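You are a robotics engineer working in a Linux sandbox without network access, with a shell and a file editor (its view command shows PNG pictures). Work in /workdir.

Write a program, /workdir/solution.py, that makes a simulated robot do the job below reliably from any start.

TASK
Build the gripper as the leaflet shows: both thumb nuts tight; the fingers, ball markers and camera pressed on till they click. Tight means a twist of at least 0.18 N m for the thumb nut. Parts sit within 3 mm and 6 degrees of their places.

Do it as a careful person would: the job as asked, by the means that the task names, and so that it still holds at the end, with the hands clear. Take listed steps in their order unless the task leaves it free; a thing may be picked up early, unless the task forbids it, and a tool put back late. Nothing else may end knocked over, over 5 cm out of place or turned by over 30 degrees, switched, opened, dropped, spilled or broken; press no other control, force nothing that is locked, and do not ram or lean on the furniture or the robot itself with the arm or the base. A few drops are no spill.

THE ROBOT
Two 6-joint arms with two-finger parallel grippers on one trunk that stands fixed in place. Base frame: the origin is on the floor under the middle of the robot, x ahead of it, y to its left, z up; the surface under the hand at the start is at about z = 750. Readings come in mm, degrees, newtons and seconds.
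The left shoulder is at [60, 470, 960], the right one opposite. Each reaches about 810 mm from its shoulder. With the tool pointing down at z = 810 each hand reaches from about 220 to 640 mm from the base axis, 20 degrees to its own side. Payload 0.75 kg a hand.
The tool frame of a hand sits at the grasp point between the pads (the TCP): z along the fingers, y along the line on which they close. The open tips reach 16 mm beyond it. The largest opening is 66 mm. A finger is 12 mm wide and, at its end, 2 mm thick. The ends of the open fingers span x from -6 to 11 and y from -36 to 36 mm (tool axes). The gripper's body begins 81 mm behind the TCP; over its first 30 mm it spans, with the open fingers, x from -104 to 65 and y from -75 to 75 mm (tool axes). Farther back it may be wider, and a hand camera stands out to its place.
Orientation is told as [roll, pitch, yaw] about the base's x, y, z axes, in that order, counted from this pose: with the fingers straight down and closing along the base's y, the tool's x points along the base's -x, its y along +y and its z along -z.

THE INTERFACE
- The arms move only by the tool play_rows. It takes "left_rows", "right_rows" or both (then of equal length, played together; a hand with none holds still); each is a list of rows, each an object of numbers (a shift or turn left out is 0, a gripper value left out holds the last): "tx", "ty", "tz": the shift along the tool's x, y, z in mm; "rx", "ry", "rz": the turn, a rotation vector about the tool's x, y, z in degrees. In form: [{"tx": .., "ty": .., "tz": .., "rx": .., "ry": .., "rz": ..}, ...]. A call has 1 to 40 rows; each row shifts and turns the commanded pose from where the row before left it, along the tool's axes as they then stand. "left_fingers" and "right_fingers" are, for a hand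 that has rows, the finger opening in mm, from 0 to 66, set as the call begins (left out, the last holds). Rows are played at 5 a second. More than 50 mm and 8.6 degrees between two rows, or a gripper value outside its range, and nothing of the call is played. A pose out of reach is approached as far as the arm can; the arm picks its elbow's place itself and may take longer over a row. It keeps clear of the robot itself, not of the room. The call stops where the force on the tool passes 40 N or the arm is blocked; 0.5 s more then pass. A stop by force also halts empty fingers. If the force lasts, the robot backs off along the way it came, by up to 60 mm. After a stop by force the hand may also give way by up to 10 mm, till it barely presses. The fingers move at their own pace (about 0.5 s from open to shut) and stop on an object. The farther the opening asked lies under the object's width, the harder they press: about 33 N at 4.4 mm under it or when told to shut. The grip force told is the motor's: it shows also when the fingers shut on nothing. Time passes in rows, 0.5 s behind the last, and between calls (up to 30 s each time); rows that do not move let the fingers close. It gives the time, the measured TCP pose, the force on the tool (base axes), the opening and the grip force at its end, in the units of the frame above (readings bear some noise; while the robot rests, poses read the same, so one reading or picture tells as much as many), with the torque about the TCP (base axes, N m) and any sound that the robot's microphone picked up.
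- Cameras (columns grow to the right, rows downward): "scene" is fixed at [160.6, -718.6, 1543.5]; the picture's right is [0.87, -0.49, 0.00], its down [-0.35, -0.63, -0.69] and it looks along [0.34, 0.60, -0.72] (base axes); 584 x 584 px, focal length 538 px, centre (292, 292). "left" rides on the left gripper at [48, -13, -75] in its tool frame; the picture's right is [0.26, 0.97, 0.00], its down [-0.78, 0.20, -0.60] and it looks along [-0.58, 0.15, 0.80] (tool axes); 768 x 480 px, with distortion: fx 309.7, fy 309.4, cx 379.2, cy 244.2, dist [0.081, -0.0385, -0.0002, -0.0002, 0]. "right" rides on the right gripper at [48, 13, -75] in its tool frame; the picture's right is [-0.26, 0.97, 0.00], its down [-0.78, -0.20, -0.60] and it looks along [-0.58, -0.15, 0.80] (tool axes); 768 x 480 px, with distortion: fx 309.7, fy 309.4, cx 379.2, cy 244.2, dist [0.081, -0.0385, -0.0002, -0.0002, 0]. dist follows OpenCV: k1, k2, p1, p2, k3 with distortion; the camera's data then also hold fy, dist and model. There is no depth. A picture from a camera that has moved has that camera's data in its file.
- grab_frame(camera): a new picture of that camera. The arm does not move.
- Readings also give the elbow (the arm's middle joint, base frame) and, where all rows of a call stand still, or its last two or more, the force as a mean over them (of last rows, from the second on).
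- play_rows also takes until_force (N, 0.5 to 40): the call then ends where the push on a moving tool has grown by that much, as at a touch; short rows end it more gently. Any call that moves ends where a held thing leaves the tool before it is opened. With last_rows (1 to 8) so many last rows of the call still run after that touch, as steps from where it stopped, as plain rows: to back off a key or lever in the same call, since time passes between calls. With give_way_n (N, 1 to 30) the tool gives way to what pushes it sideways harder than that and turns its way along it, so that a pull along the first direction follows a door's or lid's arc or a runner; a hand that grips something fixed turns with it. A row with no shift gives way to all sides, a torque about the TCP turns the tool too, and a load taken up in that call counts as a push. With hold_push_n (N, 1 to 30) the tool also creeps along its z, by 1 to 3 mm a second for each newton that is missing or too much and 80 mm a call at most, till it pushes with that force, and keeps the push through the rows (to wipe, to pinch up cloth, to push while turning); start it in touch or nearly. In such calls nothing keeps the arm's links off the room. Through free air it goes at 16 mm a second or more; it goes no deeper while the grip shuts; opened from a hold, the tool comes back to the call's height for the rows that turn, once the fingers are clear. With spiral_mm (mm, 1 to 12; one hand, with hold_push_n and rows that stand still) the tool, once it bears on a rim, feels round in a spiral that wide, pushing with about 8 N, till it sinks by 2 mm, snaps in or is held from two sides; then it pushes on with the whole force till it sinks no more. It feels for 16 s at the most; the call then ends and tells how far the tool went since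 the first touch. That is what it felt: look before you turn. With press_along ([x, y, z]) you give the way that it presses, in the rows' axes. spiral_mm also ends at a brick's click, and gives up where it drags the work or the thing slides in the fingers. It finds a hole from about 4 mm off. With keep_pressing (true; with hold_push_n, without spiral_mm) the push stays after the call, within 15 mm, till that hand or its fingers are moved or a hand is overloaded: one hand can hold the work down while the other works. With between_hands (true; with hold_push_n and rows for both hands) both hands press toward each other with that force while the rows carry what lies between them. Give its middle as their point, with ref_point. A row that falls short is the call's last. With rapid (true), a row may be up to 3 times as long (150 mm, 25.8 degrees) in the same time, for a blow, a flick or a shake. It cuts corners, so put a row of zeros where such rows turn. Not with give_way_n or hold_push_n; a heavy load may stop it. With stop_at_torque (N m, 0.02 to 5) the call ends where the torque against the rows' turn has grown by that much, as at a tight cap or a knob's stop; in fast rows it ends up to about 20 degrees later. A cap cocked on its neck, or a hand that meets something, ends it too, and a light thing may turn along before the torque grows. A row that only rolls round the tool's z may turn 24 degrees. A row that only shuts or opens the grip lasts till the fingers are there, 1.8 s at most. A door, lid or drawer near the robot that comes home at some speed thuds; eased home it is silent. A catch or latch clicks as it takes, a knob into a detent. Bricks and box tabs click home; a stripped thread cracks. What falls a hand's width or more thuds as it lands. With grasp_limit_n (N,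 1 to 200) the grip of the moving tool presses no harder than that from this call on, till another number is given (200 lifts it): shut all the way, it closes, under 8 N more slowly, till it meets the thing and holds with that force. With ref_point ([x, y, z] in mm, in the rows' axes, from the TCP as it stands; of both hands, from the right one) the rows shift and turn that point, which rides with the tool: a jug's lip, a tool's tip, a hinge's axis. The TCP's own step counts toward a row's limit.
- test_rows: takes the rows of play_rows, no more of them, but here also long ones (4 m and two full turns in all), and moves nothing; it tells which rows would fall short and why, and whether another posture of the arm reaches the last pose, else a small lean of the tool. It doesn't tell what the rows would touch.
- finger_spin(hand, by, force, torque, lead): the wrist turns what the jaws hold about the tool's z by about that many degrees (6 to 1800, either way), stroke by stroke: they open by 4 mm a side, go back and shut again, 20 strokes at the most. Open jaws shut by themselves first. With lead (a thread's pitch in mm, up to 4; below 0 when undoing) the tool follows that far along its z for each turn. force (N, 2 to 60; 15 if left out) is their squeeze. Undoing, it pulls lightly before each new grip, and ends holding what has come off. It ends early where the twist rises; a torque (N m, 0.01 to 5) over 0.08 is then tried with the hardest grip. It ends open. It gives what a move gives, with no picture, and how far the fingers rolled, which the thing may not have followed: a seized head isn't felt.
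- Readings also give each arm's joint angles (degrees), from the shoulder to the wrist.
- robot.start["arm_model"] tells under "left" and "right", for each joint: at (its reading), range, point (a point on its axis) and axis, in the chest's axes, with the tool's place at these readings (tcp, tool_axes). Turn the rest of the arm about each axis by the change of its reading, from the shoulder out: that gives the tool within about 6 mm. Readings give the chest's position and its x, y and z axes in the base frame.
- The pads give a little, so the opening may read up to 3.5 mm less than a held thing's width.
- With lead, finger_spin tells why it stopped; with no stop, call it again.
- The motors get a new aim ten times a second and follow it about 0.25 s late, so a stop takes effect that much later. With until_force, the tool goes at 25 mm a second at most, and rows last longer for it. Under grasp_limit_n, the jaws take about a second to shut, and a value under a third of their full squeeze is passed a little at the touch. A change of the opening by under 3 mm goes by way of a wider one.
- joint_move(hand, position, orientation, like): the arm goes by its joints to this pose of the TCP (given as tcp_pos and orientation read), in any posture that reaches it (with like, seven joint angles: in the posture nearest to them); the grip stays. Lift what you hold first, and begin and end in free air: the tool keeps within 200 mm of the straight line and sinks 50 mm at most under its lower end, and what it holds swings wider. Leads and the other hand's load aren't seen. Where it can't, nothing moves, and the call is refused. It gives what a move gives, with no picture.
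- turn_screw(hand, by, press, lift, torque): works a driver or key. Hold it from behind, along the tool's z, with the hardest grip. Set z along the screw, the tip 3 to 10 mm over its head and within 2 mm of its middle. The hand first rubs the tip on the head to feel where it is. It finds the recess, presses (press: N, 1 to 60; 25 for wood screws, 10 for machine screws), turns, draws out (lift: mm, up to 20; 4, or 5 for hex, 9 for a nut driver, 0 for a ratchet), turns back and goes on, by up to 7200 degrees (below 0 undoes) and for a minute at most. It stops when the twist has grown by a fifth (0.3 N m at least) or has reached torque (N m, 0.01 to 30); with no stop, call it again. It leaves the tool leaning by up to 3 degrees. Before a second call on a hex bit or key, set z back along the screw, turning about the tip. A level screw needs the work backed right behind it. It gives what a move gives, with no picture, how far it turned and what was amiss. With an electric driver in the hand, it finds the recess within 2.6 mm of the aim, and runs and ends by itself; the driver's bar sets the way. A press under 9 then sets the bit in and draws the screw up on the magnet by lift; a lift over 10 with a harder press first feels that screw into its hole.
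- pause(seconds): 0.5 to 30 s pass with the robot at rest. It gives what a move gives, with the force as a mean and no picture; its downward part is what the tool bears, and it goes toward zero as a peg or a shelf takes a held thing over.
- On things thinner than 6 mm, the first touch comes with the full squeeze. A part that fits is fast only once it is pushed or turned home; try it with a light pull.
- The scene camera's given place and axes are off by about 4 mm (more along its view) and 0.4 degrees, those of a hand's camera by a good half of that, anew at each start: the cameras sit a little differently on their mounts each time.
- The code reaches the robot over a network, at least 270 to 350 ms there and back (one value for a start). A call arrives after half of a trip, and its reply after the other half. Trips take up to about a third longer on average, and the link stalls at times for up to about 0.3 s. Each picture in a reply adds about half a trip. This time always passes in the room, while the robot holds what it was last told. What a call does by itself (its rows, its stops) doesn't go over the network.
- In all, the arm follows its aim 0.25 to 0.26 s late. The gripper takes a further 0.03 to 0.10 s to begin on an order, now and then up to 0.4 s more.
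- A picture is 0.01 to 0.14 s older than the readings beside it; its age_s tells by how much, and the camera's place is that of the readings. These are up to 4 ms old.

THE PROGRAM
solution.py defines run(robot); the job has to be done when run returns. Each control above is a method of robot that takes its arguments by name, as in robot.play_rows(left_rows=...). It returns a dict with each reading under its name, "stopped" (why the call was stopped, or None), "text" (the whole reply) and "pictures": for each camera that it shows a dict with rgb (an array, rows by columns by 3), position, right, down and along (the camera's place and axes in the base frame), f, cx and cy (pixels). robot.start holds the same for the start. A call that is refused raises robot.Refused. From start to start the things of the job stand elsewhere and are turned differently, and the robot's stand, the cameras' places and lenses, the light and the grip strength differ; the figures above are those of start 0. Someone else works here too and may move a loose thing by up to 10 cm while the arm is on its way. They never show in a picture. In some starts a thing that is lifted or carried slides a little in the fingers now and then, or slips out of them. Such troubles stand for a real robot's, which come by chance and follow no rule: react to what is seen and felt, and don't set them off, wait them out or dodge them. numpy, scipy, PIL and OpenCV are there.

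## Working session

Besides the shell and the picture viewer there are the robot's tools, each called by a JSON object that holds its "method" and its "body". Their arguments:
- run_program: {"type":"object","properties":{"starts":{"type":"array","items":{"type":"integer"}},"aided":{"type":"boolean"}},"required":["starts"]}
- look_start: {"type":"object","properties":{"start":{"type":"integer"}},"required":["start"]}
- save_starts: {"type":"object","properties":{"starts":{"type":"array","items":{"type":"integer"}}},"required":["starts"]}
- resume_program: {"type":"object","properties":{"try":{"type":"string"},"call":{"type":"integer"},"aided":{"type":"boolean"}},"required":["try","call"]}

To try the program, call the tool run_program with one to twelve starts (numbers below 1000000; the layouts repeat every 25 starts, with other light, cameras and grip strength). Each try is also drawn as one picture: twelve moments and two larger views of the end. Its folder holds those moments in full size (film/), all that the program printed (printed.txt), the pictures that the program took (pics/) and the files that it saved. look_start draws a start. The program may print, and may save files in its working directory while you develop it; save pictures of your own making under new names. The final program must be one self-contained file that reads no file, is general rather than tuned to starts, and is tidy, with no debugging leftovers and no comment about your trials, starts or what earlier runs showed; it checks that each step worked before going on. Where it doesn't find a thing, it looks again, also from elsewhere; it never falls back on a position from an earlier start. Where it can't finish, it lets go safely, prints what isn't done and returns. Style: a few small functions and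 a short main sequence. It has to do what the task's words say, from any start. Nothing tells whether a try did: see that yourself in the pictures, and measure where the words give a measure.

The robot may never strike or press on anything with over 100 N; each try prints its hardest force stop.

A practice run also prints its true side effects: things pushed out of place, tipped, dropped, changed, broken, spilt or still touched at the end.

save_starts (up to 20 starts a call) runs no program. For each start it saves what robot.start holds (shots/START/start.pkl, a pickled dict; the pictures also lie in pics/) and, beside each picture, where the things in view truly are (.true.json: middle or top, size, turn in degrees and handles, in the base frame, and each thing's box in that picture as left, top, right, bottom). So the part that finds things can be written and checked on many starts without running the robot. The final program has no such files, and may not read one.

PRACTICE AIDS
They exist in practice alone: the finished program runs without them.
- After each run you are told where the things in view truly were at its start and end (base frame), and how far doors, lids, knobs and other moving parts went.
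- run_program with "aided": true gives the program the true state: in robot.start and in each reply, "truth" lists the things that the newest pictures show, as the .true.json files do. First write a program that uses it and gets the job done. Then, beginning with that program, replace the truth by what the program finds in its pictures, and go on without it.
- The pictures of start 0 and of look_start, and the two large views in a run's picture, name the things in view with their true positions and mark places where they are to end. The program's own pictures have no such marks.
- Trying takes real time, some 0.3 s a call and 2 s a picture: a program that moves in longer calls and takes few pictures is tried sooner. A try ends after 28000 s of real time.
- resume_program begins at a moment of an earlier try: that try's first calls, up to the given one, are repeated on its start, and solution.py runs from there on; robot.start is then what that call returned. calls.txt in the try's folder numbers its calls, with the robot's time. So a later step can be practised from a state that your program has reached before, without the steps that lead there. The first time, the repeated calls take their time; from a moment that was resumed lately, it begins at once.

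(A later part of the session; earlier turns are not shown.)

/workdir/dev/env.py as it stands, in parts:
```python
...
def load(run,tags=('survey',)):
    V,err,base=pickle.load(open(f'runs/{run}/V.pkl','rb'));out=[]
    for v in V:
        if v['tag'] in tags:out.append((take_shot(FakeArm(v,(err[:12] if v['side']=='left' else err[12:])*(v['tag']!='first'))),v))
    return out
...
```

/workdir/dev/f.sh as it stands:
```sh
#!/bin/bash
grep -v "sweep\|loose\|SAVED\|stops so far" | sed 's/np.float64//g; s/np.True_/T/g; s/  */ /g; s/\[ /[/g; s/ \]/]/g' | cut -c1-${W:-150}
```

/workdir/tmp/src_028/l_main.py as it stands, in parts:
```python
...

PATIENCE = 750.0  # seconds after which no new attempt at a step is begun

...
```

```bash
cd /workdir && for r in 308 310 315; do echo == $r; sed -n '/===== 7/,/===== 9/p' runs/028_start$r/log.txt | dev/f.sh | grep "tighten\|TROUBLE\|seat\|plans\|at grasp" | cut -c1-110 | awk '/tighten/{printf "%s:%s ", $3,$4; last=$0; next}{print ""; print}' | grep -v '^$'; done
```

```text
== 308
338|790 plans [((9.0), None, 'right', -10, 25, 45, [591.0, -161.0, 757.0], T), ((1.9), 7, 'right', 0, 25, 45, 
347|815 at grasp [-0.03 0.26 -5.45 -0.06 -0.07 0.41] gap 23.4 25
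348|817 TROUBLE thumb nut it slipped out of the jaws
352|823 plans [((1.9), 7, 'right', 0, 25, 45, [372.0, -315.0, 757.0], T), ((9.1), None, 'right', -10, 25, 45, 
359|836 at grasp [-0.03 0.6 -1.24 -0.07 -0.17 0.08] gap 24.4 25
52:0.02 56:0.06 72:0.02 88:0.07 104:0.23 120:0.21 124:0.29 128:0.27 
410|969 seat thumb nut 0.79 [-0.15 -0.23 0.84 0.22 -0.24 0.01] TRUE [-0.1 0.3 0.5] yaw 0 tilt 0
410|969 plans [((9.0), None, 'right', -10, 25, 45, [591.0, -161.0, 757.0], T)]
419|990 at grasp [3.89 1.64 2.03 -0.13 0.39 -0.29] gap 23.9 25
428|1011 plans [((2.0), 8, 'right', 0, 25, 45, [321.0, -245.0, 757.0], T)]
436|1029 at grasp [1.5 1.47 0.61 -0.15 0.56 0.27] gap 24.2 25
59:0.01 63:-0.01 79:0.08 95:0.03 111:0.08 127:0.16 143:0.2 147:0.27 151:0.18 155:0.18 -137:0.13 -133:0.05 -129:0.22 -113:0.17 -109:0.15 -105:0.19 -101:0.19 -97:0.21 -93:0.2 -89:0.15 -85:0.14 -81:0.06 -77:0.24 -61:0.24 -57:0.3 
508|1192 TROUBLE thumb nut it does not get tight
508|1192 plans [((1.9), 8, 'left', 0, 25, 45, [303.0, 28.0, 828.0], T)]
519|1220 at grasp [1.87 0.91 0.6 -0.25 0.2 -0.19] gap 23.9 25
80:0.14 84:0.2 88:0.01 92:0.0 108:0.34 
528|1233 TROUBLE thumb nut it does not get tight
528|1233 plans [((2.0), 8, 'left', 0, 25, 45, [303.0, 29.0, 828.0], T)]
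535|1246 at grasp [1.15 0.06 -0.11 -0.04 0.01 0.07] gap 24.2 25
97:0.15 101:0.19 105:0.21 109:0.34 113:0.17 117:0.21 
546|1261 seat thumb nut 0.77 [0.59 0.36 0.66 0.26 -0.11 -0.01] TRUE [0. 0. 0.5] yaw 0 tilt 0
== 310
336|820 plans [((1.9), 7, 'right', 0, 25, 45, [494.0, -254.0, 760.0], T), ((1.9), 7, 'right', 0, 25, 45, [446.
347|848 at grasp [1.22 1.32 0.14 -0.26 0.29 0.01] gap 24.6 25
46:-0.02 50:-0.03 66:-0.05 82:-0.03 98:0.0 114:-0.03 130:0.15 146:0.15 150:0.18 154:0.2 -137:-0.06 -133:0.19 -117:0.08 -113:0.16 -97:0.09 -93:0.07 
401|982 TROUBLE thumb nut it does not get tight
401|982 plans [((1.9), 7, 'right', 0, 25, 45, [288.0, -91.0, 828.0], T)]
410|1000 at grasp [-0.22 1.07 1.11 -0. -0.1 -0.03] gap 24.0 25
-12:0.27 -8:0.26 
417|1010 seat thumb nut 0.78 [-0.14 -0.41 0.35 -0.09 0.2 -0.01] TRUE [-0.4 -0. 0.5] yaw 0 tilt 0
417|1010 plans [((3.0), 8, 'right', 0, 25, 45, [446.0, -381.0, 761.0], T)]
426|1033 at grasp [-0.06 -1.57 1.18 0.36 -0.09 -0.02] gap 24.6 25
59:0.01 63:-0.02 79:-0.01 95:0.07 111:0.13 127:0.07 131:0.24 147:0.24 151:0.18 155:0.13 -137:0.05 -133:0.11 -117:0.11 -113:0.11 -109:0.14 -105:0.18 -101:0.34 -97:0.4 
488|1188 seat thumb nut 0.87 [0.06 0.51 0.67 -0.28 0.09 0.01] TRUE [-0.3 0.5 0.5] yaw 0 tilt 0
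== 315
359|853 plans [((9.5), None, 'right', -20, 25, 45, [649.0, -206.0, 761.0], T), ((9.3), None, 'right', -20, 25,
363|870 TROUBLE thumb nut it lies otherwise than it seemed
363|870 plans [((10.8), None, 'right', 40, 25, 45, [665.0, -125.0, 757.0], T), ((9.5), None, 'right', -20, 25,
371|887 at grasp [1.62 1.34 0.18 0. 0.37 -0.33] gap 24.0 25
379|906 plans [((15.4), None, 'right', -40, 25, 45, [665.0, -125.0, 757.0], T), ((1.9), 7, 'right', 0, 25, 45,
387|925 at grasp [0.26 0.58 0.01 -0.21 -0.18 -0.54] gap 24.4 25
48:0.12 52:0.01 56:0.03 72:0.04 88:0.12 104:0.24 108:0.22 112:0.22 116:0.27 120:0.16 
434|1046 seat thumb nut 0.81 [0.19 -0.25 0.46 0.57 0.01 -0.] TRUE [0.2 -0.3 0.5] yaw 0 tilt 0
434|1046 plans [((10.8), None, 'right', 40, 25, 45, [665.0, -125.0, 757.0], T)]
444|1073 at grasp [-0.18 0.22 1.28 -0.12 -0.32 -0.06] gap 24.4 25
454|1102 plans [((2.0), 8, 'right', 0, 25, 45, [320.0, -245.0, 757.0], T)]
462|1116 at grasp [1.24 1.34 -0.96 -0.09 0.02 -0.31] gap 23.8 25
463|1118 TROUBLE thumb nut it slipped out of the jaws
468|1126 plans [((2.0), 8, 'right', 0, 25, 45, [321.0, -251.0, 758.0], T)]
477|1146 at grasp [-0.15 -0.03 0.49 0.03 -0.04 -0.11] gap 24.4 25
58:0.06 62:-0.01 78:0.05 94:0.12 110:0.18 114:0.19 118:0.27 122:0.31 
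532|1286 seat thumb nut 0.83 [-0.13 -0.14 0.58 -0. -0.13 0.] TRUE [-0.5 0.9 0.5] yaw 0 tilt 0
```

```bash
cd /workdir && ls -d runs/*_start{24,49,74,99,124} 2>/dev/null; for r in runs/*_start{24,49}; do echo $r; ls $r | head; head -c 600 $r/printed.txt; tail -3 $r/calls.txt | cut -c1-250; done; ls shots | tr '\n' ' '; sed -i 's/^PATIENCE = 750.0/PATIENCE = 600.0/' src/l_main.py; python dev/build.py final; python dev/lint.py; grep -n "log(\|keep(\|truth\|LOG\|open(" solution.py
```

```text
runs/009_start24
runs/011_start49
runs/017_start49
runs/009_start24
log.txt
pics
printed.txt
solution.py
runs/011_start49
V.pkl
calls.txt
film
film.png
log.txt
pics
printed.txt
solution.py
58 117.8 s play_rows
59 118.2 s grab_frame
60 122.8 s play_rows
runs/017_start49
calls.txt
film
film.png
k
log.txt
pics
printed.txt
solution.py
Traceback (most recent call last):
  File "solution.py", line 1917, in run
    b=begin(robot)
  File "solution.py", line 1899, in begin
    robot=Spy(robot);b=Bench(robot);survey(b);report(b);save(b,'survey');return b
                                    ~~~~~~^^^
  File "solution.py", line 1410, in survey
    for _ in sweep(bench, PARTS, table_cells(bench), 300):
45 124.5 s joint_move
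46 125.8 s play_rows
0 1 10 11 12 13 14 15 16 17 18 19 2 20 21 22 23 24 3 4 5 6 7 8 9 2162 lines
unused ['run']
503:    tone = np.einsum("nsk,nk->ns", np.log(profile.clip(0) + 12), mix)
tail: cannot open 'runs/009_start24/calls.txt' for reading: No such file or directory
```

```bash
cd /workdir && tail -c 500 runs/009_start24/printed.txt; echo; tail -c 500 runs/017_start49/printed.txt; echo; tail -5 runs/017_start49/log.txt | cut -c1-200; cat runs/009_start24/log.txt | tail -3 | cut -c1-200; ls runs | grep -E "start(24|49|74|99|124|149|174|199|224)$"; for k in 24; do python - <<E
import json,glob
for f in glob.glob('shots/$k/pics/*scene*.true.json'):
    T=json.load(open(f));T=T if isinstance(T,list) else T.get('things',T)
    for t in T:print(t['name'],t.get('centre'),t.get('yaw'),t.get('tilt'))
E
done
```

```text
 slanted(heading(target - shoulder(arm.side)) + swing, 0.45))
  File "solution.py", line 1263, in look
    go(bench, arm, tool, 66 if arm.load is None else None)
    ~~^^^^^^^^^^^^^^^^^^^^^^^^^^^^^^^^^^^^^^^^^^^^^^^^^^^^
  File "solution.py", line 1241, in go
    travel(bench, arm, goal, opening)
    ~~~~~~^^^^^^^^^^^^^^^^^^^^^^^^^^^
  File "solution.py", line 1252, in travel
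    raise Trouble(f"the {arm.side} arm was stopped on its way")
<run_path>.Trouble: the right arm was stopped on its way

left_finger_gap: 66.0
left_finger_force: 0.0
left_joint angles: [-24.8, -29.9, 0.0, 113.9, -0.6, 96.3, -22.6]
left_elbow: [-29.1, 428.8, 1250.0]
right_tcp [  2.42  -7.83 -15.87   1.54  -2.     1.96]
left jm [ 250.  500. 1080.] err [ 1.5 -0.4 -2.5] lag [-0.05 -0.51 -0.15 -0.13  0.23  0.14] [4.4, 0.0, 3.2] 2.1 None
right jm [ 250. -500. 1080.] err [ 1.6  0.9 -2.3] lag [-0.24 -0.71  0.02 -0.09 -0.03 -0.06] [5.0, -0.1, 2.6] 4.4 None
009_start24
011_start49
017_start49
gripper base [414.0, 96.0, 789.0] -179.0 0
stepper motor [391.0, 341.0, 777.0] -176.0 0
driver board [457.0, 300.0, 769.0] -90.0 0
guide deck [666.0, 408.0, 770.0] 162.0 7
brass pinion [607.0, 31.0, 762.0] -104.0 0
slotted cover [531.0, 340.0, 769.0] -90.0 0
toothed rack [411.0, -190.0, 770.0] 141.0 0
toothed rack [510.0, -160.0, 770.0] 45.0 0
thumb nut [583.0, -133.0, 757.0] 69.0 0
thumb nut [610.0, -452.0, 761.0] -4.0 0
gripper finger [555.0, -81.0, 781.0] -107.0 0
gripper finger [535.0, -464.0, 785.0] 52.0 0
ball marker [580.0, -353.0, 779.0] 160.0 0
ball marker [503.0, -213.0, 775.0] -109.0 0
wrist camera [635.0, -310.0, 772.0] 76.0 0
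motor tray [535.0, 340.0, 758.0] -90.0 0
```

```bash
cd /workdir && cat runs/017_start49/log.txt | cut -c1-200 | head -30; cat runs/017_start49/printed.txt | cut -c1-200 | head -20; cat runs/011_start49/printed.txt | cut -c1-200 | head; cat runs/009_start24/log.txt | head -20 | cut -c1-200; ls runs | tr '\n' ' ' | cut -c1-1500
```

```text
5|12 base? 0.76 [ 413.9   104.1   752.86   -0.25    1.44 -175.74]
7|17   settle left 0.74 [-3.79 -1.1   2.34 -1.01  0.39 -0.02]
9|20   settle left 0.73 [-0.58 -1.17 -0.73  0.26 -0.28 -0.07]
11|28   settle left 0.78 [ 3.93 -1.64 -1.    0.39 -0.36 -0.44]
13|32   base left 0.78 [ 0.12  0.62  0.59 -0.77 -0.1   0.05] 3.9
16|45   base left 0.8 [-0.14  0.4   0.34 -0.02 -0.35  0.06] 2.2
18|49   base left 0.76 [-0.76  0.18  1.11  0.12 -0.31  0.12] 4.5
20|56   base left 0.74 [-0.66  0.2  -0.98  0.22  0.12  0.02] 4.6
20|56 errors [-0.2   0.41 -0.56  0.49 -1.05 -2.92 -0.32 -1.29  1.26  0.01 -0.19 -0.08] [ 420.42   96.5   750.91    0.1     0.09 -178.59]
23|68   settle right 0.78 [12.16 19.42 -7.32  2.44 -2.12 -0.29]
25|75   settle right 0.79 [-5.5   0.65  0.28 -0.31  0.2  -0.31]
27|79   base right 0.82 [-0.19  0.77 -1.19 -0.07  0.08 -0.02] 2.8
29|82   base right 0.86 [-0.26 -0.48  0.5  -0.1   0.35  0.07] 1.8
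31|85   base right 0.81 [ 0.46  1.66 -1.45  0.65  0.03 -0.06] 6.4
33|92   base right 0.79 [ 0.71 -0.26 -0.49  0.03  0.02  0.05] 1.4
33|92 errors [ 0.59  0.42 -0.66 -0.78 -2.65  0.81 -0.93  0.26  1.04 -0.26 -0.15 -0.08] [ 420.85   96.72  751.64    0.2     0.08 -178.92]
35|99 sweep right [ 274.38 -635.62  750.  ] True 28 374
37|104 sweep right [ 471.25 -663.75  750.  ] True 26 346
39|109 sweep right [ 651.25 -663.75  750.  ] True 27 320
41|114 sweep right [ 797.5 -652.5  750. ] True 6 293
42|121    > play_rows None right hand out of reach, approached as far as the arm can: row 22 (row 22: the arm would meet the robot's body; short by 9.0 mm and 0.0 degrees)
42|121 travel stopped clock: 121.0
left_tcp_pos: [240.2, 555.2, 1081.8]
left_orientation: [0.4, 0.4, 2.3]
left_force: [0.5, 0.2, -0.2]
left_ft_torque: [0.01, 0.01, 0.03]
left_finger_gap: 66.0
left_finger_force: 0.0
left_joint angles: [-24.8, -29.9, 0.0, 113.9, -0.6, 96.3, -22.6]
left_elbow: [-29.1, 428.8, 1250.0]
Traceback (most recent call last):
  File "solution.py", line 1917, in run
    b=begin(robot)
  File "solution.py", line 1899, in begin
    robot=Spy(robot);b=Bench(robot);survey(b);report(b);save(b,'survey');return b
                                    ~~~~~~^^^
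  File "solution.py", line 1410, in survey
    for _ in sweep(bench, PARTS, table_cells(bench), 300):
             ~~~~~^^^^^^^^^^^^^^^^^^^^^^^^^^^^^^^^^^^^^^^
  File "solution.py", line 1388, in sweep
    shot = look(bench, arm, target, distance, slanted(heading(target - shoulder(arm.side)) + swing, 0.45))
  File "solution.py", line 1263, in look
    go(bench, arm, tool, 66 if arm.load is None else None)
    ~~^^^^^^^^^^^^^^^^^^^^^^^^^^^^^^^^^^^^^^^^^^^^^^^^^^^^
  File "solution.py", line 1241, in go
    travel(bench, arm, goal, opening)
left jm [ 250.  500. 1080.] err [ 1.5 -0.4 -2.5] lag [-0.05 -0.51 -0.15 -0.13  0.23  0.14] [4.4, 0.0, 3.2] 2.1 None
right jm [ 250. -500. 1080.] err [ 1.6  0.9 -2.3] lag [-0.24 -0.71  0.02 -0.09 -0.03 -0.06] [5.0, -0.1, 2.6] 4.4 None
002_start1 004_start0 005_start0 006_start0 006_start25 006_start50 006_start75 007_start0 007_start12 007_start19 007_start2 008_start0 008_start1 008_start17 008_start19 008_start2 009_start0 009_start19 009_start24 010_start26 011_start15 011_start19 011_start2 011_start21 011_start34 011_start38 011_start49 011_start7 012_start0 012_start21 012_start7 013_start0 014_start0 014_start12 014_start7 015_start12 016_start0 016_start1 016_start17 016_start2 016_start34 016_start7 017_start0 017_start1 017_start12 017_start15 017_start17 017_start19 017_start2 017_start21 017_start34 017_start38 017_start49 017_start7 018_start0 018_start1 018_start17 018_start2 018_start7 019_start0 019_start1 019_start2 020_start7 021_start7 022_start7 023_start21 024_start10 024_start13 024_start14 024_start16 024_start18 024_start21 024_start3 024_start4 024_start5 024_start6 024_start8 024_start9 025_start100 025_start101 025_start102 025_start107 025_start111 025_start112 025_start115 025_start117 025_start119 025_start120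 025_start122 025_start123 026_start201 026_start202 026_start203 026_start205 026_start206 026_start207 026_start211 026_start212 026_start214 026_start216 026_start222 026_start223 027_start216 028_start300 028_start304 028_start308 028_start309 028_start310 028_start313 028_start315 028_start317 028_start318 028_start319 028_start320 028_start321 
```

```bash
cd /workdir && for r in runs/009_* runs/010_* runs/011_start49 runs/011_start7 runs/017_start49 runs/017_start7 runs/018_start0; do echo $r $(stat -c '%y' $r/solution.py $r/printed.txt $r/film.png $r/calls.txt 2>/dev/null | cut -c6-19 | tr '\n' '|'); done; ls runs/009_start24/pics | wc -l; ls runs/009_start0 runs/009_start19; tail -3 runs/011_start49/log.txt | cut -c1-200; sed -n '30,60p' runs/017_start49/log.txt | cut -c1-160 | grep -v "^left_\|^right_\|^chest"
```

```text
runs/009_start0 12-23 00:14:35|12-23 00:22:21|01-01 00:00:00|01-01 00:00:00|
runs/009_start19 12-23 00:14:34|12-23 00:22:28|01-01 00:00:00|01-01 00:00:00|
runs/009_start24 12-23 00:14:35|12-23 00:14:35|
runs/010_start26 12-23 08:20:13|12-23 08:20:14|01-01 00:00:00|01-01 00:00:00|
runs/011_start49 12-23 08:45:26|12-23 08:45:26|01-01 00:00:00|01-01 00:00:00|
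runs/011_start7 12-23 08:44:57|12-23 08:44:58|01-01 00:00:00|01-01 00:00:00|
runs/017_start49 12-23 12:05:47|12-23 12:08:13|01-01 00:00:00|01-01 00:00:00|
runs/017_start7 12-23 12:05:13|12-23 12:22:34|01-01 00:00:00|01-01 00:00:00|
runs/018_start0 12-23 12:52:41|12-23 12:52:42|01-01 00:00:00|01-01 00:00:00|
6
runs/009_start0:
V.pkl
calls.txt
film
film.png
log.txt
pics
printed.txt
solution.py

runs/009_start19:
V.pkl
calls.txt
film
film.png
log.txt
pics
printed.txt
solution.py
right 4 0.81 [-1.71  1.03  0.38 -0.04 -0.03 -0.21] 4.4 [  77.38   43.53   72.98  -57.98   50.76 -146.23]
right 5 0.78 [ 0.04 -0.7   0.2   0.22  0.19 -0.04] 2.0 [ 57.29  45.92  56.3    0.2   58.04 -30.44]
[ 0.71 -0.02 -0.21 -0.78 -2.61  1.11 -1.09  0.06  1.83 -0.18 -0.05  0.  ] [0.1  0.26 0.33 0.11 0.16 0.38 0.57 0.81 0.87 0.11 0.2  0.25] [418.91  96.38 752.33] -179.14499958245645
44|123    > play_rows None right hand out of reach, approached as far as the arm can: row 2 (row 2: the arm would meet the robot's body; short by 5.0 mm and 1.0
44|123 travel stopped clock: 123.4
46|126    > play_rows None right hand out of reach, approached as far as the arm can: row 2 (row 2: the arm would meet the robot's body; short by 8.0 mm and 1.0
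46|126 travel stopped clock: 125.8
```

{"method": "run_program", "body": {"starts": [400,401,402,403,404,405,406,407,408,409,410,411], "aided": false}}

```text
start 400: the program ran to its end; ended at 1767 s after 729 calls; force stops 0; side effects: none; picture: runs/029_start400/film.png
truly, at the start (base frame, mm): gripper base middle [430.0, 14.0, 789.0], turned 0.0 degrees; stepper motor middle [390.0, 377.0, 777.0], turned 71.0 degrees; driver board middle [457.0, 250.0, 769.0], turned -90.0 degrees; guide deck middle [611.0, 365.0, 773.0], turned -91.0 degrees; brass pinion middle [777.0, -351.0, 762.0], turned 60.0 degrees; slotted cover middle [531.0, 290.0, 769.0], turned -90.0 degrees; toothed rack middle [539.0, -247.0, 770.0], turned 132.0 degrees; toothed rack middle [520.0, -148.0, 770.0], turned 74.0 degrees; thumb nut middle [411.0, -509.0, 761.0], turned 99.0 degrees; thumb nut middle [507.0, -425.0, 761.0], turned 74.0 degrees; gripper finger middle [592.0, -151.0, 781.0], turned -113.0 degrees; gripper finger middle [544.0, -505.0, 785.0], turned 149.0 degrees; ball marker middle [777.0, -412.0, 775.0], turned -70.0 degrees; ball marker middle [688.0, -319.0, 775.0], turned 129.0 degrees; wrist camera middle [582.0, -398.0, 772.0], turned 155.0 degrees; finger tray middle [502.0, -453.0, 756.0], turned -90.0 degrees
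truly, at the end (base frame, mm): gripper base middle [297.0, -22.0, 789.0], turned 92.0 degrees; stepper motor middle [297.0, -22.0, 789.0], turned 92.0 degrees; guide deck middle [297.0, -21.0, 804.0], turned 92.0 degrees; brass pinion middle [296.0, -22.0, 814.0], turned -103.0 degrees; slotted cover middle [297.0, -22.0, 816.0], turned -88.0 degrees; toothed rack middle [312.0, -17.0, 823.0], turned 91.0 degrees; toothed rack middle [281.0, -30.0, 823.0], turned -88.0 degrees; thumb nut middle [300.0, -97.0, 827.0], turned -99.0 degrees; thumb nut middle [295.0, 53.0, 827.0], turned 78.0 degrees; gripper finger middle [294.0, -50.0, 859.0], turned -87.0 degrees; gripper finger middle [299.0, 2.0, 859.0], turned 92.0 degrees; ball marker middle [248.0, 26.0, 792.0], turned 66.0 degrees; ball marker middle [252.0, -74.0, 792.0], turned 130.0 degrees; wrist camera middle [343.0, -20.0, 798.0], turned 92.0 degrees; table scale tare button middle [444.0, 520.0, 769.0], slid to -0.0 (shut 0.0, open 2.0); table scale middle [530.0, 575.0, 759.0], turned -90.0 degrees
truly, parts that move: table scale tare button slides from 0 (shut) to 2 (open) mm: -0 at the start, -0 to -0 on the way, -0 at the end; mailer box lid turns from 0 (shut) to 125 (open) degrees: -0 at the start, -0 to -0 on the way, -0 at the end
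The rack: it is not where it was.
The cover: it lies otherwise than it seemed.
The finger: it is not where it was.
The ball marker: it lies otherwise than it seemed.
The gripper is built.

start 401: the program ran to its end; ended at 1636 s after 715 calls; force stops 0; side effects: none; picture: runs/029_start401/film.png
truly, at the start (base frame, mm): gripper base middle [516.0, 4.0, 789.0], turned -85.0 degrees; stepper motor middle [596.0, 234.0, 777.0], turned 11.0 degrees; driver board middle [428.0, 416.0, 769.0], turned -103.0 degrees; guide deck middle [410.0, 221.0, 758.0], turned -161.0 degrees; brass pinion middle [708.0, -270.0, 762.0], turned 105.0 degrees; slotted cover middle [509.0, 438.0, 769.0], turned -103.0 degrees; toothed rack middle [577.0, -288.0, 774.0], turned -113.0 degrees; toothed rack middle [723.0, -436.0, 770.0], turned 124.0 degrees; thumb nut middle [434.0, -403.0, 761.0], turned -83.0 degrees; thumb nut middle [393.0, -53.0, 757.0], turned -144.0 degrees; gripper finger middle [513.0, -481.0, 781.0], turned -136.0 degrees; ball marker middle [549.0, -188.0, 775.0], turned -127.0 degrees; ball marker middle [393.0, -215.0, 775.0], turned -74.0 degrees; wrist camera middle [605.0, -410.0, 772.0], turned 130.0 degrees; finger tray middle [535.0, -330.0, 756.0], turned -90.0 degrees; gripper leaflet middle [750.0, 46.0, 883.0], turned -89.0 degrees
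truly, at the end (base frame, mm): gripper base middle [304.0, -23.0, 789.0], turned -85.0 degrees; stepper motor middle [304.0, -23.0, 789.0], turned 5.0 degrees; guide deck middle [304.0, -22.0, 804.0], turned 95.0 degrees; brass pinion middle [304.0, -23.0, 814.0], turned -157.0 degrees; slotted cover middle [304.0, -22.0, 816.0], turned -85.0 degrees; toothed rack middle [319.0, -12.0, 823.0], turned 96.0 degrees; toothed rack middle [289.0, -31.0, 823.0], turned -85.0 degrees; thumb nut middle [297.0, 52.0, 827.0], turned 25.0 degrees; thumb nut middle [310.0, -98.0, 827.0], turned 163.0 degrees; gripper finger middle [304.0, 6.0, 859.0], turned 96.0 degrees; gripper finger middle [304.0, -50.0, 859.0], turned -85.0 degrees; ball marker middle [355.0, -69.0, 792.0], turned 25.0 degrees; ball marker middle [346.0, 31.0, 792.0], turned -84.0 degrees; wrist camera middle [258.0, -27.0, 798.0], turned 95.0 degrees; table scale tare button middle [444.0, 620.0, 769.0], slid to -0.0 (shut 0.0, open 2.0); motor tray middle [513.0, 437.0, 758.0], turned -103.0 degrees
truly, parts that move: table scale tare button slides from 0 (shut) to 2 (open) mm: -0 at the start, -0 to -0 on the way, -0 at the end; test lamp switch turns from -7 (shut) to 7 (open) degrees: 7 at the start, 7 to 7 on the way, 7 at the end
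The gripper is built.

start 402: the program ran to its end; ended at 883 s after 344 calls; force stops 0; side effects: none; picture: runs/029_start402/film.png
truly, at the start (base frame, mm): gripper base middle [465.0, -11.0, 789.0], turned 139.0 degrees; stepper motor middle [480.0, 549.0, 777.0], turned 115.0 degrees; driver board middle [457.0, 350.0, 769.0], turned -90.0 degrees; guide deck middle [629.0, 343.0, 774.0], turned 77.0 degrees; brass pinion middle [494.0, -173.0, 762.0], turned -86.0 degrees; slotted cover middle [531.0, 390.0, 769.0], turned -90.0 degrees; toothed rack middle [690.0, -228.0, 756.0], turned 105.0 degrees; toothed rack middle [583.0, -491.0, 770.0], turned 76.0 degrees; thumb nut middle [439.0, -377.0, 761.0], turned -19.0 degrees; thumb nut middle [445.0, -478.0, 757.0], turned -151.0 degrees; gripper finger middle [783.0, -289.0, 781.0], turned -118.0 degrees; gripper finger middle [418.0, -202.0, 781.0], turned 160.0 degrees; ball marker middle [529.0, -306.0, 779.0], turned 21.0 degrees; ball marker middle [537.0, -344.0, 779.0], turned -122.0 degrees; wrist camera middle [546.0, -176.0, 768.0], turned 98.0 degrees; finger tray middle [535.0, -330.0, 756.0], turned -90.0 degrees
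truly, at the end (base frame, mm): gripper base middle [304.0, -42.0, 789.0], turned 90.0 degrees; guide deck middle [305.0, -42.0, 804.0], turned 90.0 degrees; brass pinion middle [303.0, -42.0, 814.0], turned 46.0 degrees; slotted cover middle [530.0, 390.0, 769.0], turned -90.0 degrees; toothed rack middle [690.0, -228.0, 756.0], turned 105.0 degrees; toothed rack middle [321.0, -33.0, 822.0], turned 89.0 degrees; thumb nut middle [439.0, -377.0, 761.0], turned -19.0 degrees; thumb nut middle [445.0, -478.0, 757.0], turned -151.0 degrees; gripper finger middle [783.0, -289.0, 781.0], turned -118.0 degrees; gripper finger middle [418.0, -202.0, 781.0], turned 160.0 degrees; ball marker middle [529.0, -306.0, 779.0], turned 21.0 degrees; ball marker middle [537.0, -344.0, 779.0], turned -122.0 degrees; wrist camera middle [546.0, -176.0, 768.0], turned 98.0 degrees; table scale tare button middle [444.0, 620.0, 769.0], slid to -0.0 (shut 0.0, open 2.0)
truly, parts that move: table scale tare button slides from 0 (shut) to 2 (open) mm: -0 at the start, -0 to -0 on the way, -0 at the end; test lamp switch turns from -7 (shut) to 7 (open) degrees: 7 at the start, 7 to 7 on the way, 7 at the end
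The rack: there is no way to take it.
The rack: there is no way to take it.
The rack: there is no way to take it.
The rack: there is no way to take it.
The rack: there is no way to take it.
The rack: there is no way to take it.
The rack: there is no way to take it.
The rack: there is no way to take it.
The rack: there is no way to take it.
The rack: there is no way to take it.
The rack: there is no way to take it.
The rack: there is no way to take it.
The rack: there is no way to take it.
The rack: there is no way to take it.
The rack: there is no way to take it.
Stopped: gave up on the rack.
Not done: rack, cover, thumb nut, thumb nut, finger, finger, ball marker, ball marker, camera.

start 403: the program ran to its end; ended at 1521 s after 622 calls; force stops 0; side effects: none; picture: runs/029_start403/film.png
truly, at the start (base frame, mm): gripper base middle [518.0, -11.0, 789.0], turned 94.0 degrees; stepper motor middle [541.0, 155.0, 777.0], turned 17.0 degrees; driver board middle [470.0, 375.0, 769.0], turned -124.0 degrees; guide deck middle [647.0, 362.0, 774.0], turned -117.0 degrees; brass pinion middle [656.0, -108.0, 762.0], turned 146.0 degrees; slotted cover middle [553.0, 367.0, 769.0], turned -124.0 degrees; toothed rack middle [471.0, -256.0, 770.0], turned -2.0 degrees; toothed rack middle [628.0, -351.0, 774.0], turned -9.0 degrees; thumb nut middle [609.0, -175.0, 757.0], turned 159.0 degrees; thumb nut middle [689.0, -330.0, 761.0], turned -78.0 degrees; gripper finger middle [532.0, -203.0, 781.0], turned -131.0 degrees; gripper finger middle [604.0, -240.0, 781.0], turned 153.0 degrees; ball marker middle [579.0, -521.0, 775.0], turned 58.0 degrees; ball marker middle [487.0, -359.0, 779.0], turned 136.0 degrees; wrist camera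 middle [475.0, -165.0, 768.0], turned -81.0 degrees; finger tray middle [585.0, -380.0, 756.0], turned -90.0 degrees
truly, at the end (base frame, mm): gripper base middle [301.0, -48.0, 789.0], turned 90.0 degrees; stepper motor middle [300.0, -47.0, 789.0], turned 90.0 degrees; guide deck middle [301.0, -48.0, 804.0], turned 89.0 degrees; brass pinion middle [300.0, -47.0, 814.0], turned -138.0 degrees; slotted cover middle [300.0, -48.0, 816.0], turned 90.0 degrees; toothed rack middle [316.0, -39.0, 823.0], turned 91.0 degrees; toothed rack middle [285.0, -55.0, 823.0], turned -90.0 degrees; thumb nut middle [301.0, 27.0, 827.0], turned 86.0 degrees; thumb nut middle [301.0, -123.0, 827.0], turned 138.0 degrees; gripper finger middle [303.0, -19.0, 859.0], turned 90.0 degrees; gripper finger middle [297.0, -75.0, 859.0], turned -91.0 degrees; ball marker middle [254.0, -97.0, 792.0], turned 58.0 degrees; ball marker middle [254.0, 3.0, 792.0], turned 123.0 degrees; wrist camera middle [347.0, -48.0, 798.0], turned 90.0 degrees; table scale tare button middle [494.0, 570.0, 769.0], slid to -0.0 (shut 0.0, open 2.0)
truly, parts that move: table scale tare button slides from 0 (shut) to 2 (open) mm: -0 at the start, -0 to -0 on the way, -0 at the end; test lamp switch turns from -7 (shut) to 7 (open) degrees: 7 at the start, 7 to 7 on the way, 7 at the end
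The gripper is built.

start 404: the program ran to its end; ended at 1388 s after 567 calls; force stops 0; side effects: none; picture: runs/029_start404/film.png
truly, at the start (base frame, mm): gripper base middle [396.0, 197.0, 789.0], turned 131.0 degrees; stepper motor middle [509.0, 363.0, 777.0], turned -58.0 degrees; driver board middle [451.0, 467.0, 769.0], turned -102.0 degrees; guide deck middle [667.0, 530.0, 771.0], turned -2.0 degrees; brass pinion middle [707.0, -184.0, 762.0], turned -27.0 degrees; slotted cover middle [531.0, 491.0, 769.0], turned -102.0 degrees; toothed rack middle [589.0, 52.0, 770.0], turned 64.0 degrees; toothed rack middle [532.0, -55.0, 770.0], turned -21.0 degrees; thumb nut middle [455.0, -20.0, 757.0], turned -51.0 degrees; thumb nut middle [560.0, -403.0, 757.0], turned -22.0 degrees; gripper finger middle [395.0, -84.0, 781.0], turned 170.0 degrees; gripper finger middle [438.0, -315.0, 785.0], turned 77.0 degrees; ball marker middle [393.0, 29.0, 775.0], turned -141.0 degrees; ball marker middle [510.0, -367.0, 775.0], turned -120.0 degrees; wrist camera middle [540.0, -207.0, 772.0], turned 138.0 degrees; motor tray middle [535.0, 490.0, 758.0], turned -102.0 degrees
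truly, at the end (base frame, mm): gripper base middle [298.0, -24.0, 789.0], turned 91.0 degrees; guide deck middle [297.0, -23.0, 804.0], turned -89.0 degrees; brass pinion middle [299.0, -24.0, 814.0], turned 164.0 degrees; slotted cover middle [531.0, 491.0, 769.0], turned -102.0 degrees; toothed rack middle [587.0, 49.0, 770.0], turned 65.0 degrees; toothed rack middle [280.0, -31.0, 822.0], turned -88.0 degrees; thumb nut middle [455.0, -20.0, 757.0], turned -51.0 degrees; thumb nut middle [560.0, -403.0, 757.0], turned -22.0 degrees; gripper finger middle [395.0, -84.0, 781.0], turned 170.0 degrees; gripper finger middle [438.0, -315.0, 785.0], turned 77.0 degrees; ball marker middle [393.0, 29.0, 775.0], turned -141.0 degrees; ball marker middle [510.0, -367.0, 775.0], turned -120.0 degrees; wrist camera middle [540.0, -207.0, 772.0], turned 138.0 degrees; table scale tare button middle [444.0, 720.0, 769.0], slid to -0.0 (shut 0.0, open 2.0); motor tray middle [535.0, 490.0, 758.0], turned -102.0 degrees
truly, parts that move: table scale tare button slides from 0 (shut) to 2 (open) mm: -0 at the start, -0 to -0 on the way, -0 at the end; test lamp switch turns from -7 (shut) to 7 (open) degrees: 7 at the start, 7 to 7 on the way, 7 at the end; tracker power switch turns from -7 (shut) to 7 (open) degrees: -7 at the start, -7 to -7 on the way, -7 at the end; log key slides from 0 (shut) to 5 (open) mm: -0 at the start, -0 to -0 on the way, -0 at the end
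The rack: it does not go in.
The rack: it does not go in.
The rack: it does not go in.
Stopped: gave up on the rack.
Not done: rack, cover, thumb nut, thumb nut, finger, finger, ball marker, ball marker, camera.

start 405: the program ran to its end; ended at 1560 s after 656 calls; force stops 1, the hardest at 40 N; side effects: none; picture: runs/029_start405/film.png
truly, at the start (base frame, mm): gripper base middle [342.0, -31.0, 789.0], turned -76.0 degrees; stepper motor middle [726.0, 363.0, 777.0], turned 17.0 degrees; driver board middle [441.0, 289.0, 769.0], turned -87.0 degrees; guide deck middle [595.0, 336.0, 774.0], turned -87.0 degrees; brass pinion middle [396.0, -325.0, 762.0], turned 137.0 degrees; slotted cover middle [513.0, 333.0, 769.0], turned -87.0 degrees; toothed rack middle [511.0, -456.0, 774.0], turned -15.0 degrees; toothed rack middle [706.0, -405.0, 770.0], turned -164.0 degrees; thumb nut middle [732.0, -475.0, 757.0], turned 96.0 degrees; thumb nut middle [507.0, -208.0, 757.0], turned -56.0 degrees; gripper finger middle [513.0, -261.0, 781.0], turned -161.0 degrees; ball marker middle [509.0, -306.0, 775.0], turned -6.0 degrees; ball marker middle [580.0, -148.0, 775.0], turned 98.0 degrees; wrist camera middle [458.0, -601.0, 768.0], turned -35.0 degrees; finger tray middle [535.0, -430.0, 756.0], turned -90.0 degrees; motor tray middle [517.0, 333.0, 758.0], turned -87.0 degrees
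truly, at the end (base frame, mm): gripper base middle [294.0, -45.0, 789.0], turned -91.0 degrees; stepper motor middle [293.0, -44.0, 789.0], turned -1.0 degrees; guide deck middle [293.0, -45.0, 804.0], turned 89.0 degrees; brass pinion middle [293.0, -44.0, 814.0], turned 133.0 degrees; slotted cover middle [293.0, -45.0, 816.0], turned 89.0 degrees; toothed rack middle [309.0, -37.0, 823.0], turned 89.0 degrees; toothed rack middle [277.0, -53.0, 823.0], turned -91.0 degrees; thumb nut middle [295.0, 30.0, 827.0], turned -38.0 degrees; thumb nut middle [292.0, -120.0, 827.0], turned 135.0 degrees; gripper finger middle [289.0, -73.0, 859.0], turned -91.0 degrees; gripper finger middle [297.0, -17.0, 859.0], turned 88.0 degrees; ball marker middle [340.0, -95.0, 792.0], turned 149.0 degrees; ball marker middle [342.0, 5.0, 792.0], turned -112.0 degrees; wrist camera middle [248.0, -44.0, 798.0], turned 89.0 degrees; table scale tare button middle [444.0, 520.0, 769.0], slid to -0.0 (shut 0.0, open 2.0); table scale middle [530.0, 575.0, 759.0], turned -90.0 degrees
truly, parts that move: table scale tare button slides from 0 (shut) to 2 (open) mm: -0 at the start, -0 to -0 on the way, -0 at the end; test lamp switch turns from -7 (shut) to 7 (open) degrees: 7 at the start, 7 to 7 on the way, 7 at the end
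The finger: the right arm was stopped on its way.
The finger: it lies otherwise than it seemed.
The ball marker: it lies otherwise than it seemed.
The gripper is built.

start 406: the program ran to its end; ended at 1761 s after 742 calls; force stops 0; side effects: none; picture: runs/029_start406/film.png
truly, at the start (base frame, mm): gripper base middle [423.0, 75.0, 789.0], turned -97.0 degrees; stepper motor middle [574.0, 127.0, 777.0], turned -177.0 degrees; driver board middle [441.0, 405.0, 769.0], turned -102.0 degrees; guide deck middle [621.0, 451.0, 774.0], turned -87.0 degrees; brass pinion middle [454.0, -402.0, 766.0], turned 27.0 degrees; slotted cover middle [522.0, 428.0, 769.0], turned -102.0 degrees; toothed rack middle [421.0, -85.0, 770.0], turned -122.0 degrees; toothed rack middle [737.0, -218.0, 770.0], turned 40.0 degrees; thumb nut middle [494.0, -109.0, 757.0], turned -173.0 degrees; thumb nut middle [549.0, -531.0, 757.0], turned 17.0 degrees; gripper finger middle [568.0, -136.0, 781.0], turned -71.0 degrees; gripper finger middle [447.0, -478.0, 781.0], turned -52.0 degrees; ball marker middle [563.0, -476.0, 775.0], turned -68.0 degrees; ball marker middle [540.0, -295.0, 779.0], turned -130.0 degrees; wrist camera middle [723.0, -403.0, 768.0], turned 159.0 degrees; finger tray middle [535.0, -330.0, 756.0], turned -90.0 degrees
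truly, at the end (base frame, mm): gripper base middle [294.0, -25.0, 789.0], turned -87.0 degrees; driver board middle [318.0, -24.0, 777.0], turned 93.0 degrees; guide deck middle [294.0, -25.0, 804.0], turned 93.0 degrees; slotted cover middle [294.0, -25.0, 816.0], turned -87.0 degrees; toothed rack middle [279.0, -41.0, 823.0], turned -86.0 degrees; toothed rack middle [310.0, -20.0, 823.0], turned 94.0 degrees; thumb nut middle [290.0, 50.0, 827.0], turned 50.0 degrees; thumb nut middle [298.0, -100.0, 827.0], turned -171.0 degrees; gripper finger middle [293.0, -59.0, 859.0], turned -86.0 degrees; gripper finger middle [296.0, -2.0, 859.0], turned 94.0 degrees; ball marker middle [339.0, 27.0, 792.0], turned 102.0 degrees; ball marker middle [344.0, -73.0, 792.0], turned 37.0 degrees; wrist camera middle [248.0, -28.0, 798.0], turned 93.0 degrees; table scale middle [530.0, 675.0, 759.0], turned -90.0 degrees; motor tray middle [526.0, 427.0, 758.0], turned -102.0 degrees
truly, parts that move: table scale tare button slides from 0 (shut) to 2 (open) mm: -0 at the start, -0 to -0 on the way, -0 at the end; test lamp switch turns from -7 (shut) to 7 (open) degrees: 7 at the start, 7 to 7 on the way, 7 at the end
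The ball marker: it came off again.
The gripper is built.

start 407: the program ran to its end; ended at 1674 s after 640 calls; force stops 0; side effects: none; picture: runs/029_start407/film.png
truly, at the start (base frame, mm): gripper base middle [508.0, 177.0, 789.0], turned 179.0 degrees; stepper motor middle [550.0, 591.0, 777.0], turned -161.0 degrees; driver board middle [451.0, 416.0, 769.0], turned -88.0 degrees; guide deck middle [383.0, 443.0, 765.0], turned 93.0 degrees; brass pinion middle [596.0, -63.0, 762.0], turned 104.0 degrees; slotted cover middle [523.0, 460.0, 769.0], turned -88.0 degrees; toothed rack middle [533.0, -137.0, 770.0], turned 90.0 degrees; toothed rack middle [598.0, -308.0, 774.0], turned -10.0 degrees; thumb nut middle [399.0, 57.0, 757.0], turned 176.0 degrees; thumb nut middle [549.0, -58.0, 757.0], turned -174.0 degrees; gripper finger middle [477.0, -236.0, 785.0], turned -40.0 degrees; gripper finger middle [583.0, -427.0, 781.0], turned 137.0 degrees; ball marker middle [556.0, -352.0, 779.0], turned 65.0 degrees; ball marker middle [406.0, -36.0, 775.0], turned -83.0 degrees; wrist camera middle [684.0, -267.0, 768.0], turned 148.0 degrees; finger tray middle [535.0, -280.0, 756.0], turned -90.0 degrees
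truly, at the end (base frame, mm): gripper base middle [293.0, -31.0, 789.0], turned -89.0 degrees; guide deck middle [292.0, -30.0, 804.0], turned 91.0 degrees; brass pinion middle [292.0, -31.0, 814.0], turned 119.0 degrees; slotted cover middle [293.0, -30.0, 816.0], turned 91.0 degrees; toothed rack middle [276.0, -38.0, 823.0], turned -89.0 degrees; toothed rack middle [308.0, -24.0, 823.0], turned 91.0 degrees; thumb nut middle [292.0, 44.0, 827.0], turned 135.0 degrees; thumb nut middle [293.0, -106.0, 827.0], turned 100.0 degrees; gripper finger middle [295.0, -4.0, 859.0], turned 91.0 degrees; gripper finger middle [289.0, -58.0, 859.0], turned -88.0 degrees; ball marker middle [340.0, -80.0, 792.0], turned -124.0 degrees; ball marker middle [339.0, 20.0, 792.0], turned 158.0 degrees; wrist camera middle [247.0, -31.0, 798.0], turned 91.0 degrees; table scale tare button middle [444.0, 670.0, 769.0], slid to -0.0 (shut 0.0, open 2.0); motor tray middle [527.0, 460.0, 758.0], turned -88.0 degrees
truly, parts that move: table scale tare button slides from 0 (shut) to 2 (open) mm: -0 at the start, -0 to -0 on the way, -0 at the end; test lamp switch turns from -7 (shut) to 7 (open) degrees: 7 at the start, 7 to 7 on the way, 7 at the end
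The thumb nut: it slipped out of the jaws.
The thumb nut: it is not where it was.
The gripper is built.

start 408: the program ran to its end; ended at 1610 s after 679 calls; force stops 0; side effects: none; picture: runs/029_start408/film.png
truly, at the start (base frame, mm): gripper base middle [418.0, -120.0, 789.0], turned -72.0 degrees; stepper motor middle [490.0, 148.0, 777.0], turned -135.0 degrees; driver board middle [470.0, 273.0, 769.0], turned -76.0 degrees; guide deck middle [612.0, 350.0, 774.0], turned -76.0 degrees; brass pinion middle [445.0, -613.0, 762.0], turned -104.0 degrees; slotted cover middle [532.0, 330.0, 769.0], turned -76.0 degrees; toothed rack middle [521.0, -274.0, 770.0], turned -23.0 degrees; toothed rack middle [505.0, -467.0, 774.0], turned 141.0 degrees; thumb nut middle [596.0, -158.0, 757.0], turned 159.0 degrees; thumb nut middle [405.0, -306.0, 757.0], turned -14.0 degrees; gripper finger middle [563.0, -572.0, 781.0], turned -107.0 degrees; gripper finger middle [595.0, -301.0, 781.0], turned 77.0 degrees; ball marker middle [761.0, -408.0, 775.0], turned 150.0 degrees; ball marker middle [723.0, -468.0, 775.0], turned 92.0 degrees; wrist camera middle [678.0, -327.0, 768.0], turned -150.0 degrees; finger tray middle [535.0, -430.0, 756.0], turned -90.0 degrees
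truly, at the end (base frame, mm): gripper base middle [299.0, -47.0, 789.0], turned -93.0 degrees; stepper motor middle [298.0, -47.0, 789.0], turned 87.0 degrees; guide deck middle [298.0, -47.0, 804.0], turned 86.0 degrees; brass pinion middle [298.0, -47.0, 814.0], turned 174.0 degrees; slotted cover middle [299.0, -47.0, 816.0], turned -94.0 degrees; toothed rack middle [282.0, -53.0, 823.0], turned -93.0 degrees; toothed rack middle [315.0, -41.0, 823.0], turned 87.0 degrees; thumb nut middle [303.0, 28.0, 827.0], turned 0.0 degrees; thumb nut middle [294.0, -122.0, 827.0], turned 102.0 degrees; gripper finger middle [303.0, -21.0, 859.0], turned 86.0 degrees; gripper finger middle [294.0, -73.0, 859.0], turned -93.0 degrees; ball marker middle [349.0, 0.0, 792.0], turned -64.0 degrees; ball marker middle [343.0, -100.0, 792.0], turned -91.0 degrees; wrist camera middle [253.0, -44.0, 798.0], turned -93.0 degrees; table scale tare button middle [444.0, 520.0, 769.0], slid to -0.0 (shut 0.0, open 2.0); table scale middle [530.0, 575.0, 759.0], turned -90.0 degrees
truly, parts that move: table scale tare button slides from 0 (shut) to 2 (open) mm: -0 at the start, -0 to -0 on the way, -0 at the end
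The gripper is built.

start 409: the program ran to its end; ended at 1574 s after 665 calls; force stops 0; side effects: none; picture: runs/029_start409/film.png
truly, at the start (base frame, mm): gripper base middle [461.0, -59.0, 789.0], turned -176.0 degrees; stepper motor middle [481.0, 142.0, 777.0], turned -72.0 degrees; driver board middle [435.0, 299.0, 769.0], turned -92.0 degrees; guide deck middle [592.0, 334.0, 774.0], turned -92.0 degrees; brass pinion middle [612.0, -499.0, 766.0], turned -98.0 degrees; slotted cover middle [510.0, 337.0, 769.0], turned -92.0 degrees; toothed rack middle [601.0, -161.0, 770.0], turned 175.0 degrees; toothed rack middle [572.0, -281.0, 770.0], turned 3.0 degrees; thumb nut middle [730.0, -398.0, 757.0], turned 164.0 degrees; thumb nut middle [626.0, -364.0, 761.0], turned 96.0 degrees; gripper finger middle [659.0, -560.0, 781.0], turned -23.0 degrees; gripper finger middle [392.0, -451.0, 781.0], turned 164.0 degrees; ball marker middle [391.0, -371.0, 775.0], turned 6.0 degrees; ball marker middle [476.0, -493.0, 779.0], turned -59.0 degrees; wrist camera middle [541.0, -630.0, 768.0], turned -35.0 degrees; finger tray middle [535.0, -430.0, 756.0], turned -90.0 degrees
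truly, at the end (base frame, mm): gripper base middle [295.0, -51.0, 789.0], turned -88.0 degrees; stepper motor middle [295.0, -50.0, 789.0], turned 93.0 degrees; guide deck middle [295.0, -50.0, 804.0], turned 92.0 degrees; brass pinion middle [295.0, -51.0, 814.0], turned -103.0 degrees; slotted cover middle [295.0, -51.0, 816.0], turned -88.0 degrees; toothed rack middle [279.0, -59.0, 823.0], turned -88.0 degrees; toothed rack middle [310.0, -41.0, 823.0], turned 93.0 degrees; thumb nut middle [293.0, 24.0, 827.0], turned 25.0 degrees; thumb nut middle [298.0, -126.0, 827.0], turned 180.0 degrees; gripper finger middle [293.0, -79.0, 859.0], turned -88.0 degrees; gripper finger middle [298.0, -21.0, 859.0], turned 92.0 degrees; ball marker middle [340.0, 1.0, 792.0], turned -68.0 degrees; ball marker middle [344.0, -99.0, 792.0], turned 125.0 degrees; wrist camera middle [249.0, -52.0, 798.0], turned 92.0 degrees; table scale tare button middle [444.0, 520.0, 769.0], slid to -0.0 (shut 0.0, open 2.0); table scale middle [530.0, 575.0, 759.0], turned -90.0 degrees
truly, parts that move: table scale tare button slides from 0 (shut) to 2 (open) mm: -0 at the start, -0 to -0 on the way, -0 at the end; test lamp switch turns from -7 (shut) to 7 (open) degrees: 7 at the start, 7 to 7 on the way, 7 at the end
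The gripper is built.

start 410: the program ran to its end; ended at 1519 s after 652 calls; force stops 0; side effects: none; picture: runs/029_start410/film.png
truly, at the start (base frame, mm): gripper base middle [435.0, 51.0, 789.0], turned 161.0 degrees; stepper motor middle [595.0, 137.0, 777.0], turned -161.0 degrees; guide deck middle [585.0, 338.0, 774.0], turned -75.0 degrees; brass pinion middle [480.0, -182.0, 762.0], turned 173.0 degrees; slotted cover middle [506.0, 317.0, 769.0], turned -75.0 degrees; toothed rack middle [751.0, -351.0, 770.0], turned -99.0 degrees; toothed rack middle [442.0, -570.0, 770.0], turned -25.0 degrees; thumb nut middle [497.0, -249.0, 757.0], turned 65.0 degrees; thumb nut middle [447.0, -381.0, 761.0], turned 1.0 degrees; gripper finger middle [554.0, -191.0, 781.0], turned 147.0 degrees; gripper finger middle [482.0, -494.0, 785.0], turned 75.0 degrees; ball marker middle [610.0, -508.0, 779.0], turned -98.0 degrees; ball marker middle [462.0, -430.0, 779.0], turned -16.0 degrees; wrist camera middle [480.0, -627.0, 768.0], turned -29.0 degrees; finger tray middle [522.0, -421.0, 756.0], turned -91.0 degrees; motor tray middle [510.0, 318.0, 758.0], turned -75.0 degrees
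truly, at the end (base frame, mm): gripper base middle [287.0, -30.0, 789.0], turned -92.0 degrees; guide deck middle [286.0, -30.0, 804.0], turned -92.0 degrees; brass pinion middle [287.0, -30.0, 814.0], turned -138.0 degrees; slotted cover middle [287.0, -30.0, 816.0], turned 88.0 degrees; toothed rack middle [271.0, -37.0, 823.0], turned -91.0 degrees; toothed rack middle [303.0, -21.0, 823.0], turned 89.0 degrees; thumb nut middle [285.0, -105.0, 827.0], turned 171.0 degrees; thumb nut middle [289.0, 45.0, 827.0], turned -15.0 degrees; gripper finger middle [283.0, -57.0, 859.0], turned -90.0 degrees; gripper finger middle [290.0, 0.0, 859.0], turned 88.0 degrees; ball marker middle [335.0, 19.0, 792.0], turned 79.0 degrees; ball marker middle [333.0, -81.0, 792.0], turned 166.0 degrees; wrist camera middle [241.0, -28.0, 798.0], turned 88.0 degrees; table scale tare button middle [444.0, 520.0, 769.0], slid to -0.0 (shut 0.0, open 2.0); table scale middle [530.0, 575.0, 759.0], turned -90.0 degrees; finger tray middle [522.0, -421.0, 756.0], turned -91.0 degrees
truly, parts that move: table scale tare button slides from 0 (shut) to 2 (open) mm: -0 at the start, -0 to -0 on the way, -0 at the end; test lamp switch turns from -7 (shut) to 7 (open) degrees: 7 at the start, 7 to 7 on the way, 7 at the end
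The thumb nut: it does not get tight.
The gripper is built.

start 411: the program ran to its end; ended at 1662 s after 684 calls; force stops 0; side effects: none; picture: runs/029_start411/film.png
truly, at the start (base frame, mm): gripper base middle [406.0, -62.0, 789.0], turned -162.0 degrees; stepper motor middle [627.0, 157.0, 777.0], turned 57.0 degrees; driver board middle [430.0, 399.0, 769.0], turned -89.0 degrees; guide deck middle [603.0, 424.0, 774.0], turned -99.0 degrees; brass pinion middle [612.0, 29.0, 762.0], turned -100.0 degrees; slotted cover middle [503.0, 441.0, 769.0], turned -89.0 degrees; toothed rack middle [719.0, -423.0, 770.0], turned 5.0 degrees; toothed rack middle [746.0, -261.0, 770.0], turned 73.0 degrees; thumb nut middle [573.0, -143.0, 757.0], turned 64.0 degrees; thumb nut middle [431.0, -190.0, 757.0], turned 143.0 degrees; gripper finger middle [283.0, -393.0, 781.0], turned 24.0 degrees; gripper finger middle [485.0, -308.0, 785.0], turned 159.0 degrees; ball marker middle [590.0, -84.0, 775.0], turned 109.0 degrees; ball marker middle [640.0, -377.0, 779.0], turned 113.0 degrees; wrist camera middle [527.0, -524.0, 768.0], turned 11.0 degrees; finger tray middle [535.0, -330.0, 756.0], turned -90.0 degrees
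truly, at the end (base frame, mm): gripper base middle [296.0, -47.0, 789.0], turned -90.0 degrees; stepper motor middle [296.0, -47.0, 789.0], turned 0.0 degrees; guide deck middle [295.0, -48.0, 804.0], turned -90.0 degrees; brass pinion middle [295.0, -47.0, 814.0], turned -1.0 degrees; slotted cover middle [296.0, -47.0, 816.0], turned -90.0 degrees; toothed rack middle [311.0, -41.0, 823.0], turned 90.0 degrees; toothed rack middle [279.0, -57.0, 823.0], turned -89.0 degrees; thumb nut middle [296.0, 28.0, 827.0], turned -119.0 degrees; thumb nut middle [295.0, -122.0, 827.0], turned -163.0 degrees; gripper finger middle [292.0, -76.0, 859.0], turned -89.0 degrees; gripper finger middle [298.0, -21.0, 859.0], turned 90.0 degrees; ball marker middle [343.0, 3.0, 792.0], turned -116.0 degrees; ball marker middle [342.0, -97.0, 792.0], turned -80.0 degrees; wrist camera middle [250.0, -47.0, 798.0], turned -90.0 degrees; table scale tare button middle [444.0, 620.0, 769.0], slid to -0.0 (shut 0.0, open 2.0); motor tray middle [507.0, 441.0, 758.0], turned -89.0 degrees
truly, parts that move: table scale tare button slides from 0 (shut) to 2 (open) mm: -0 at the start, -0 to -0 on the way, -0 at the end; test lamp switch turns from -7 (shut) to 7 (open) degrees: 7 at the start, 7 to 7 on the way, 7 at the end
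The pinion: it slipped out of the jaws.
The rack: it lies otherwise than it seemed.
The gripper is built.
```

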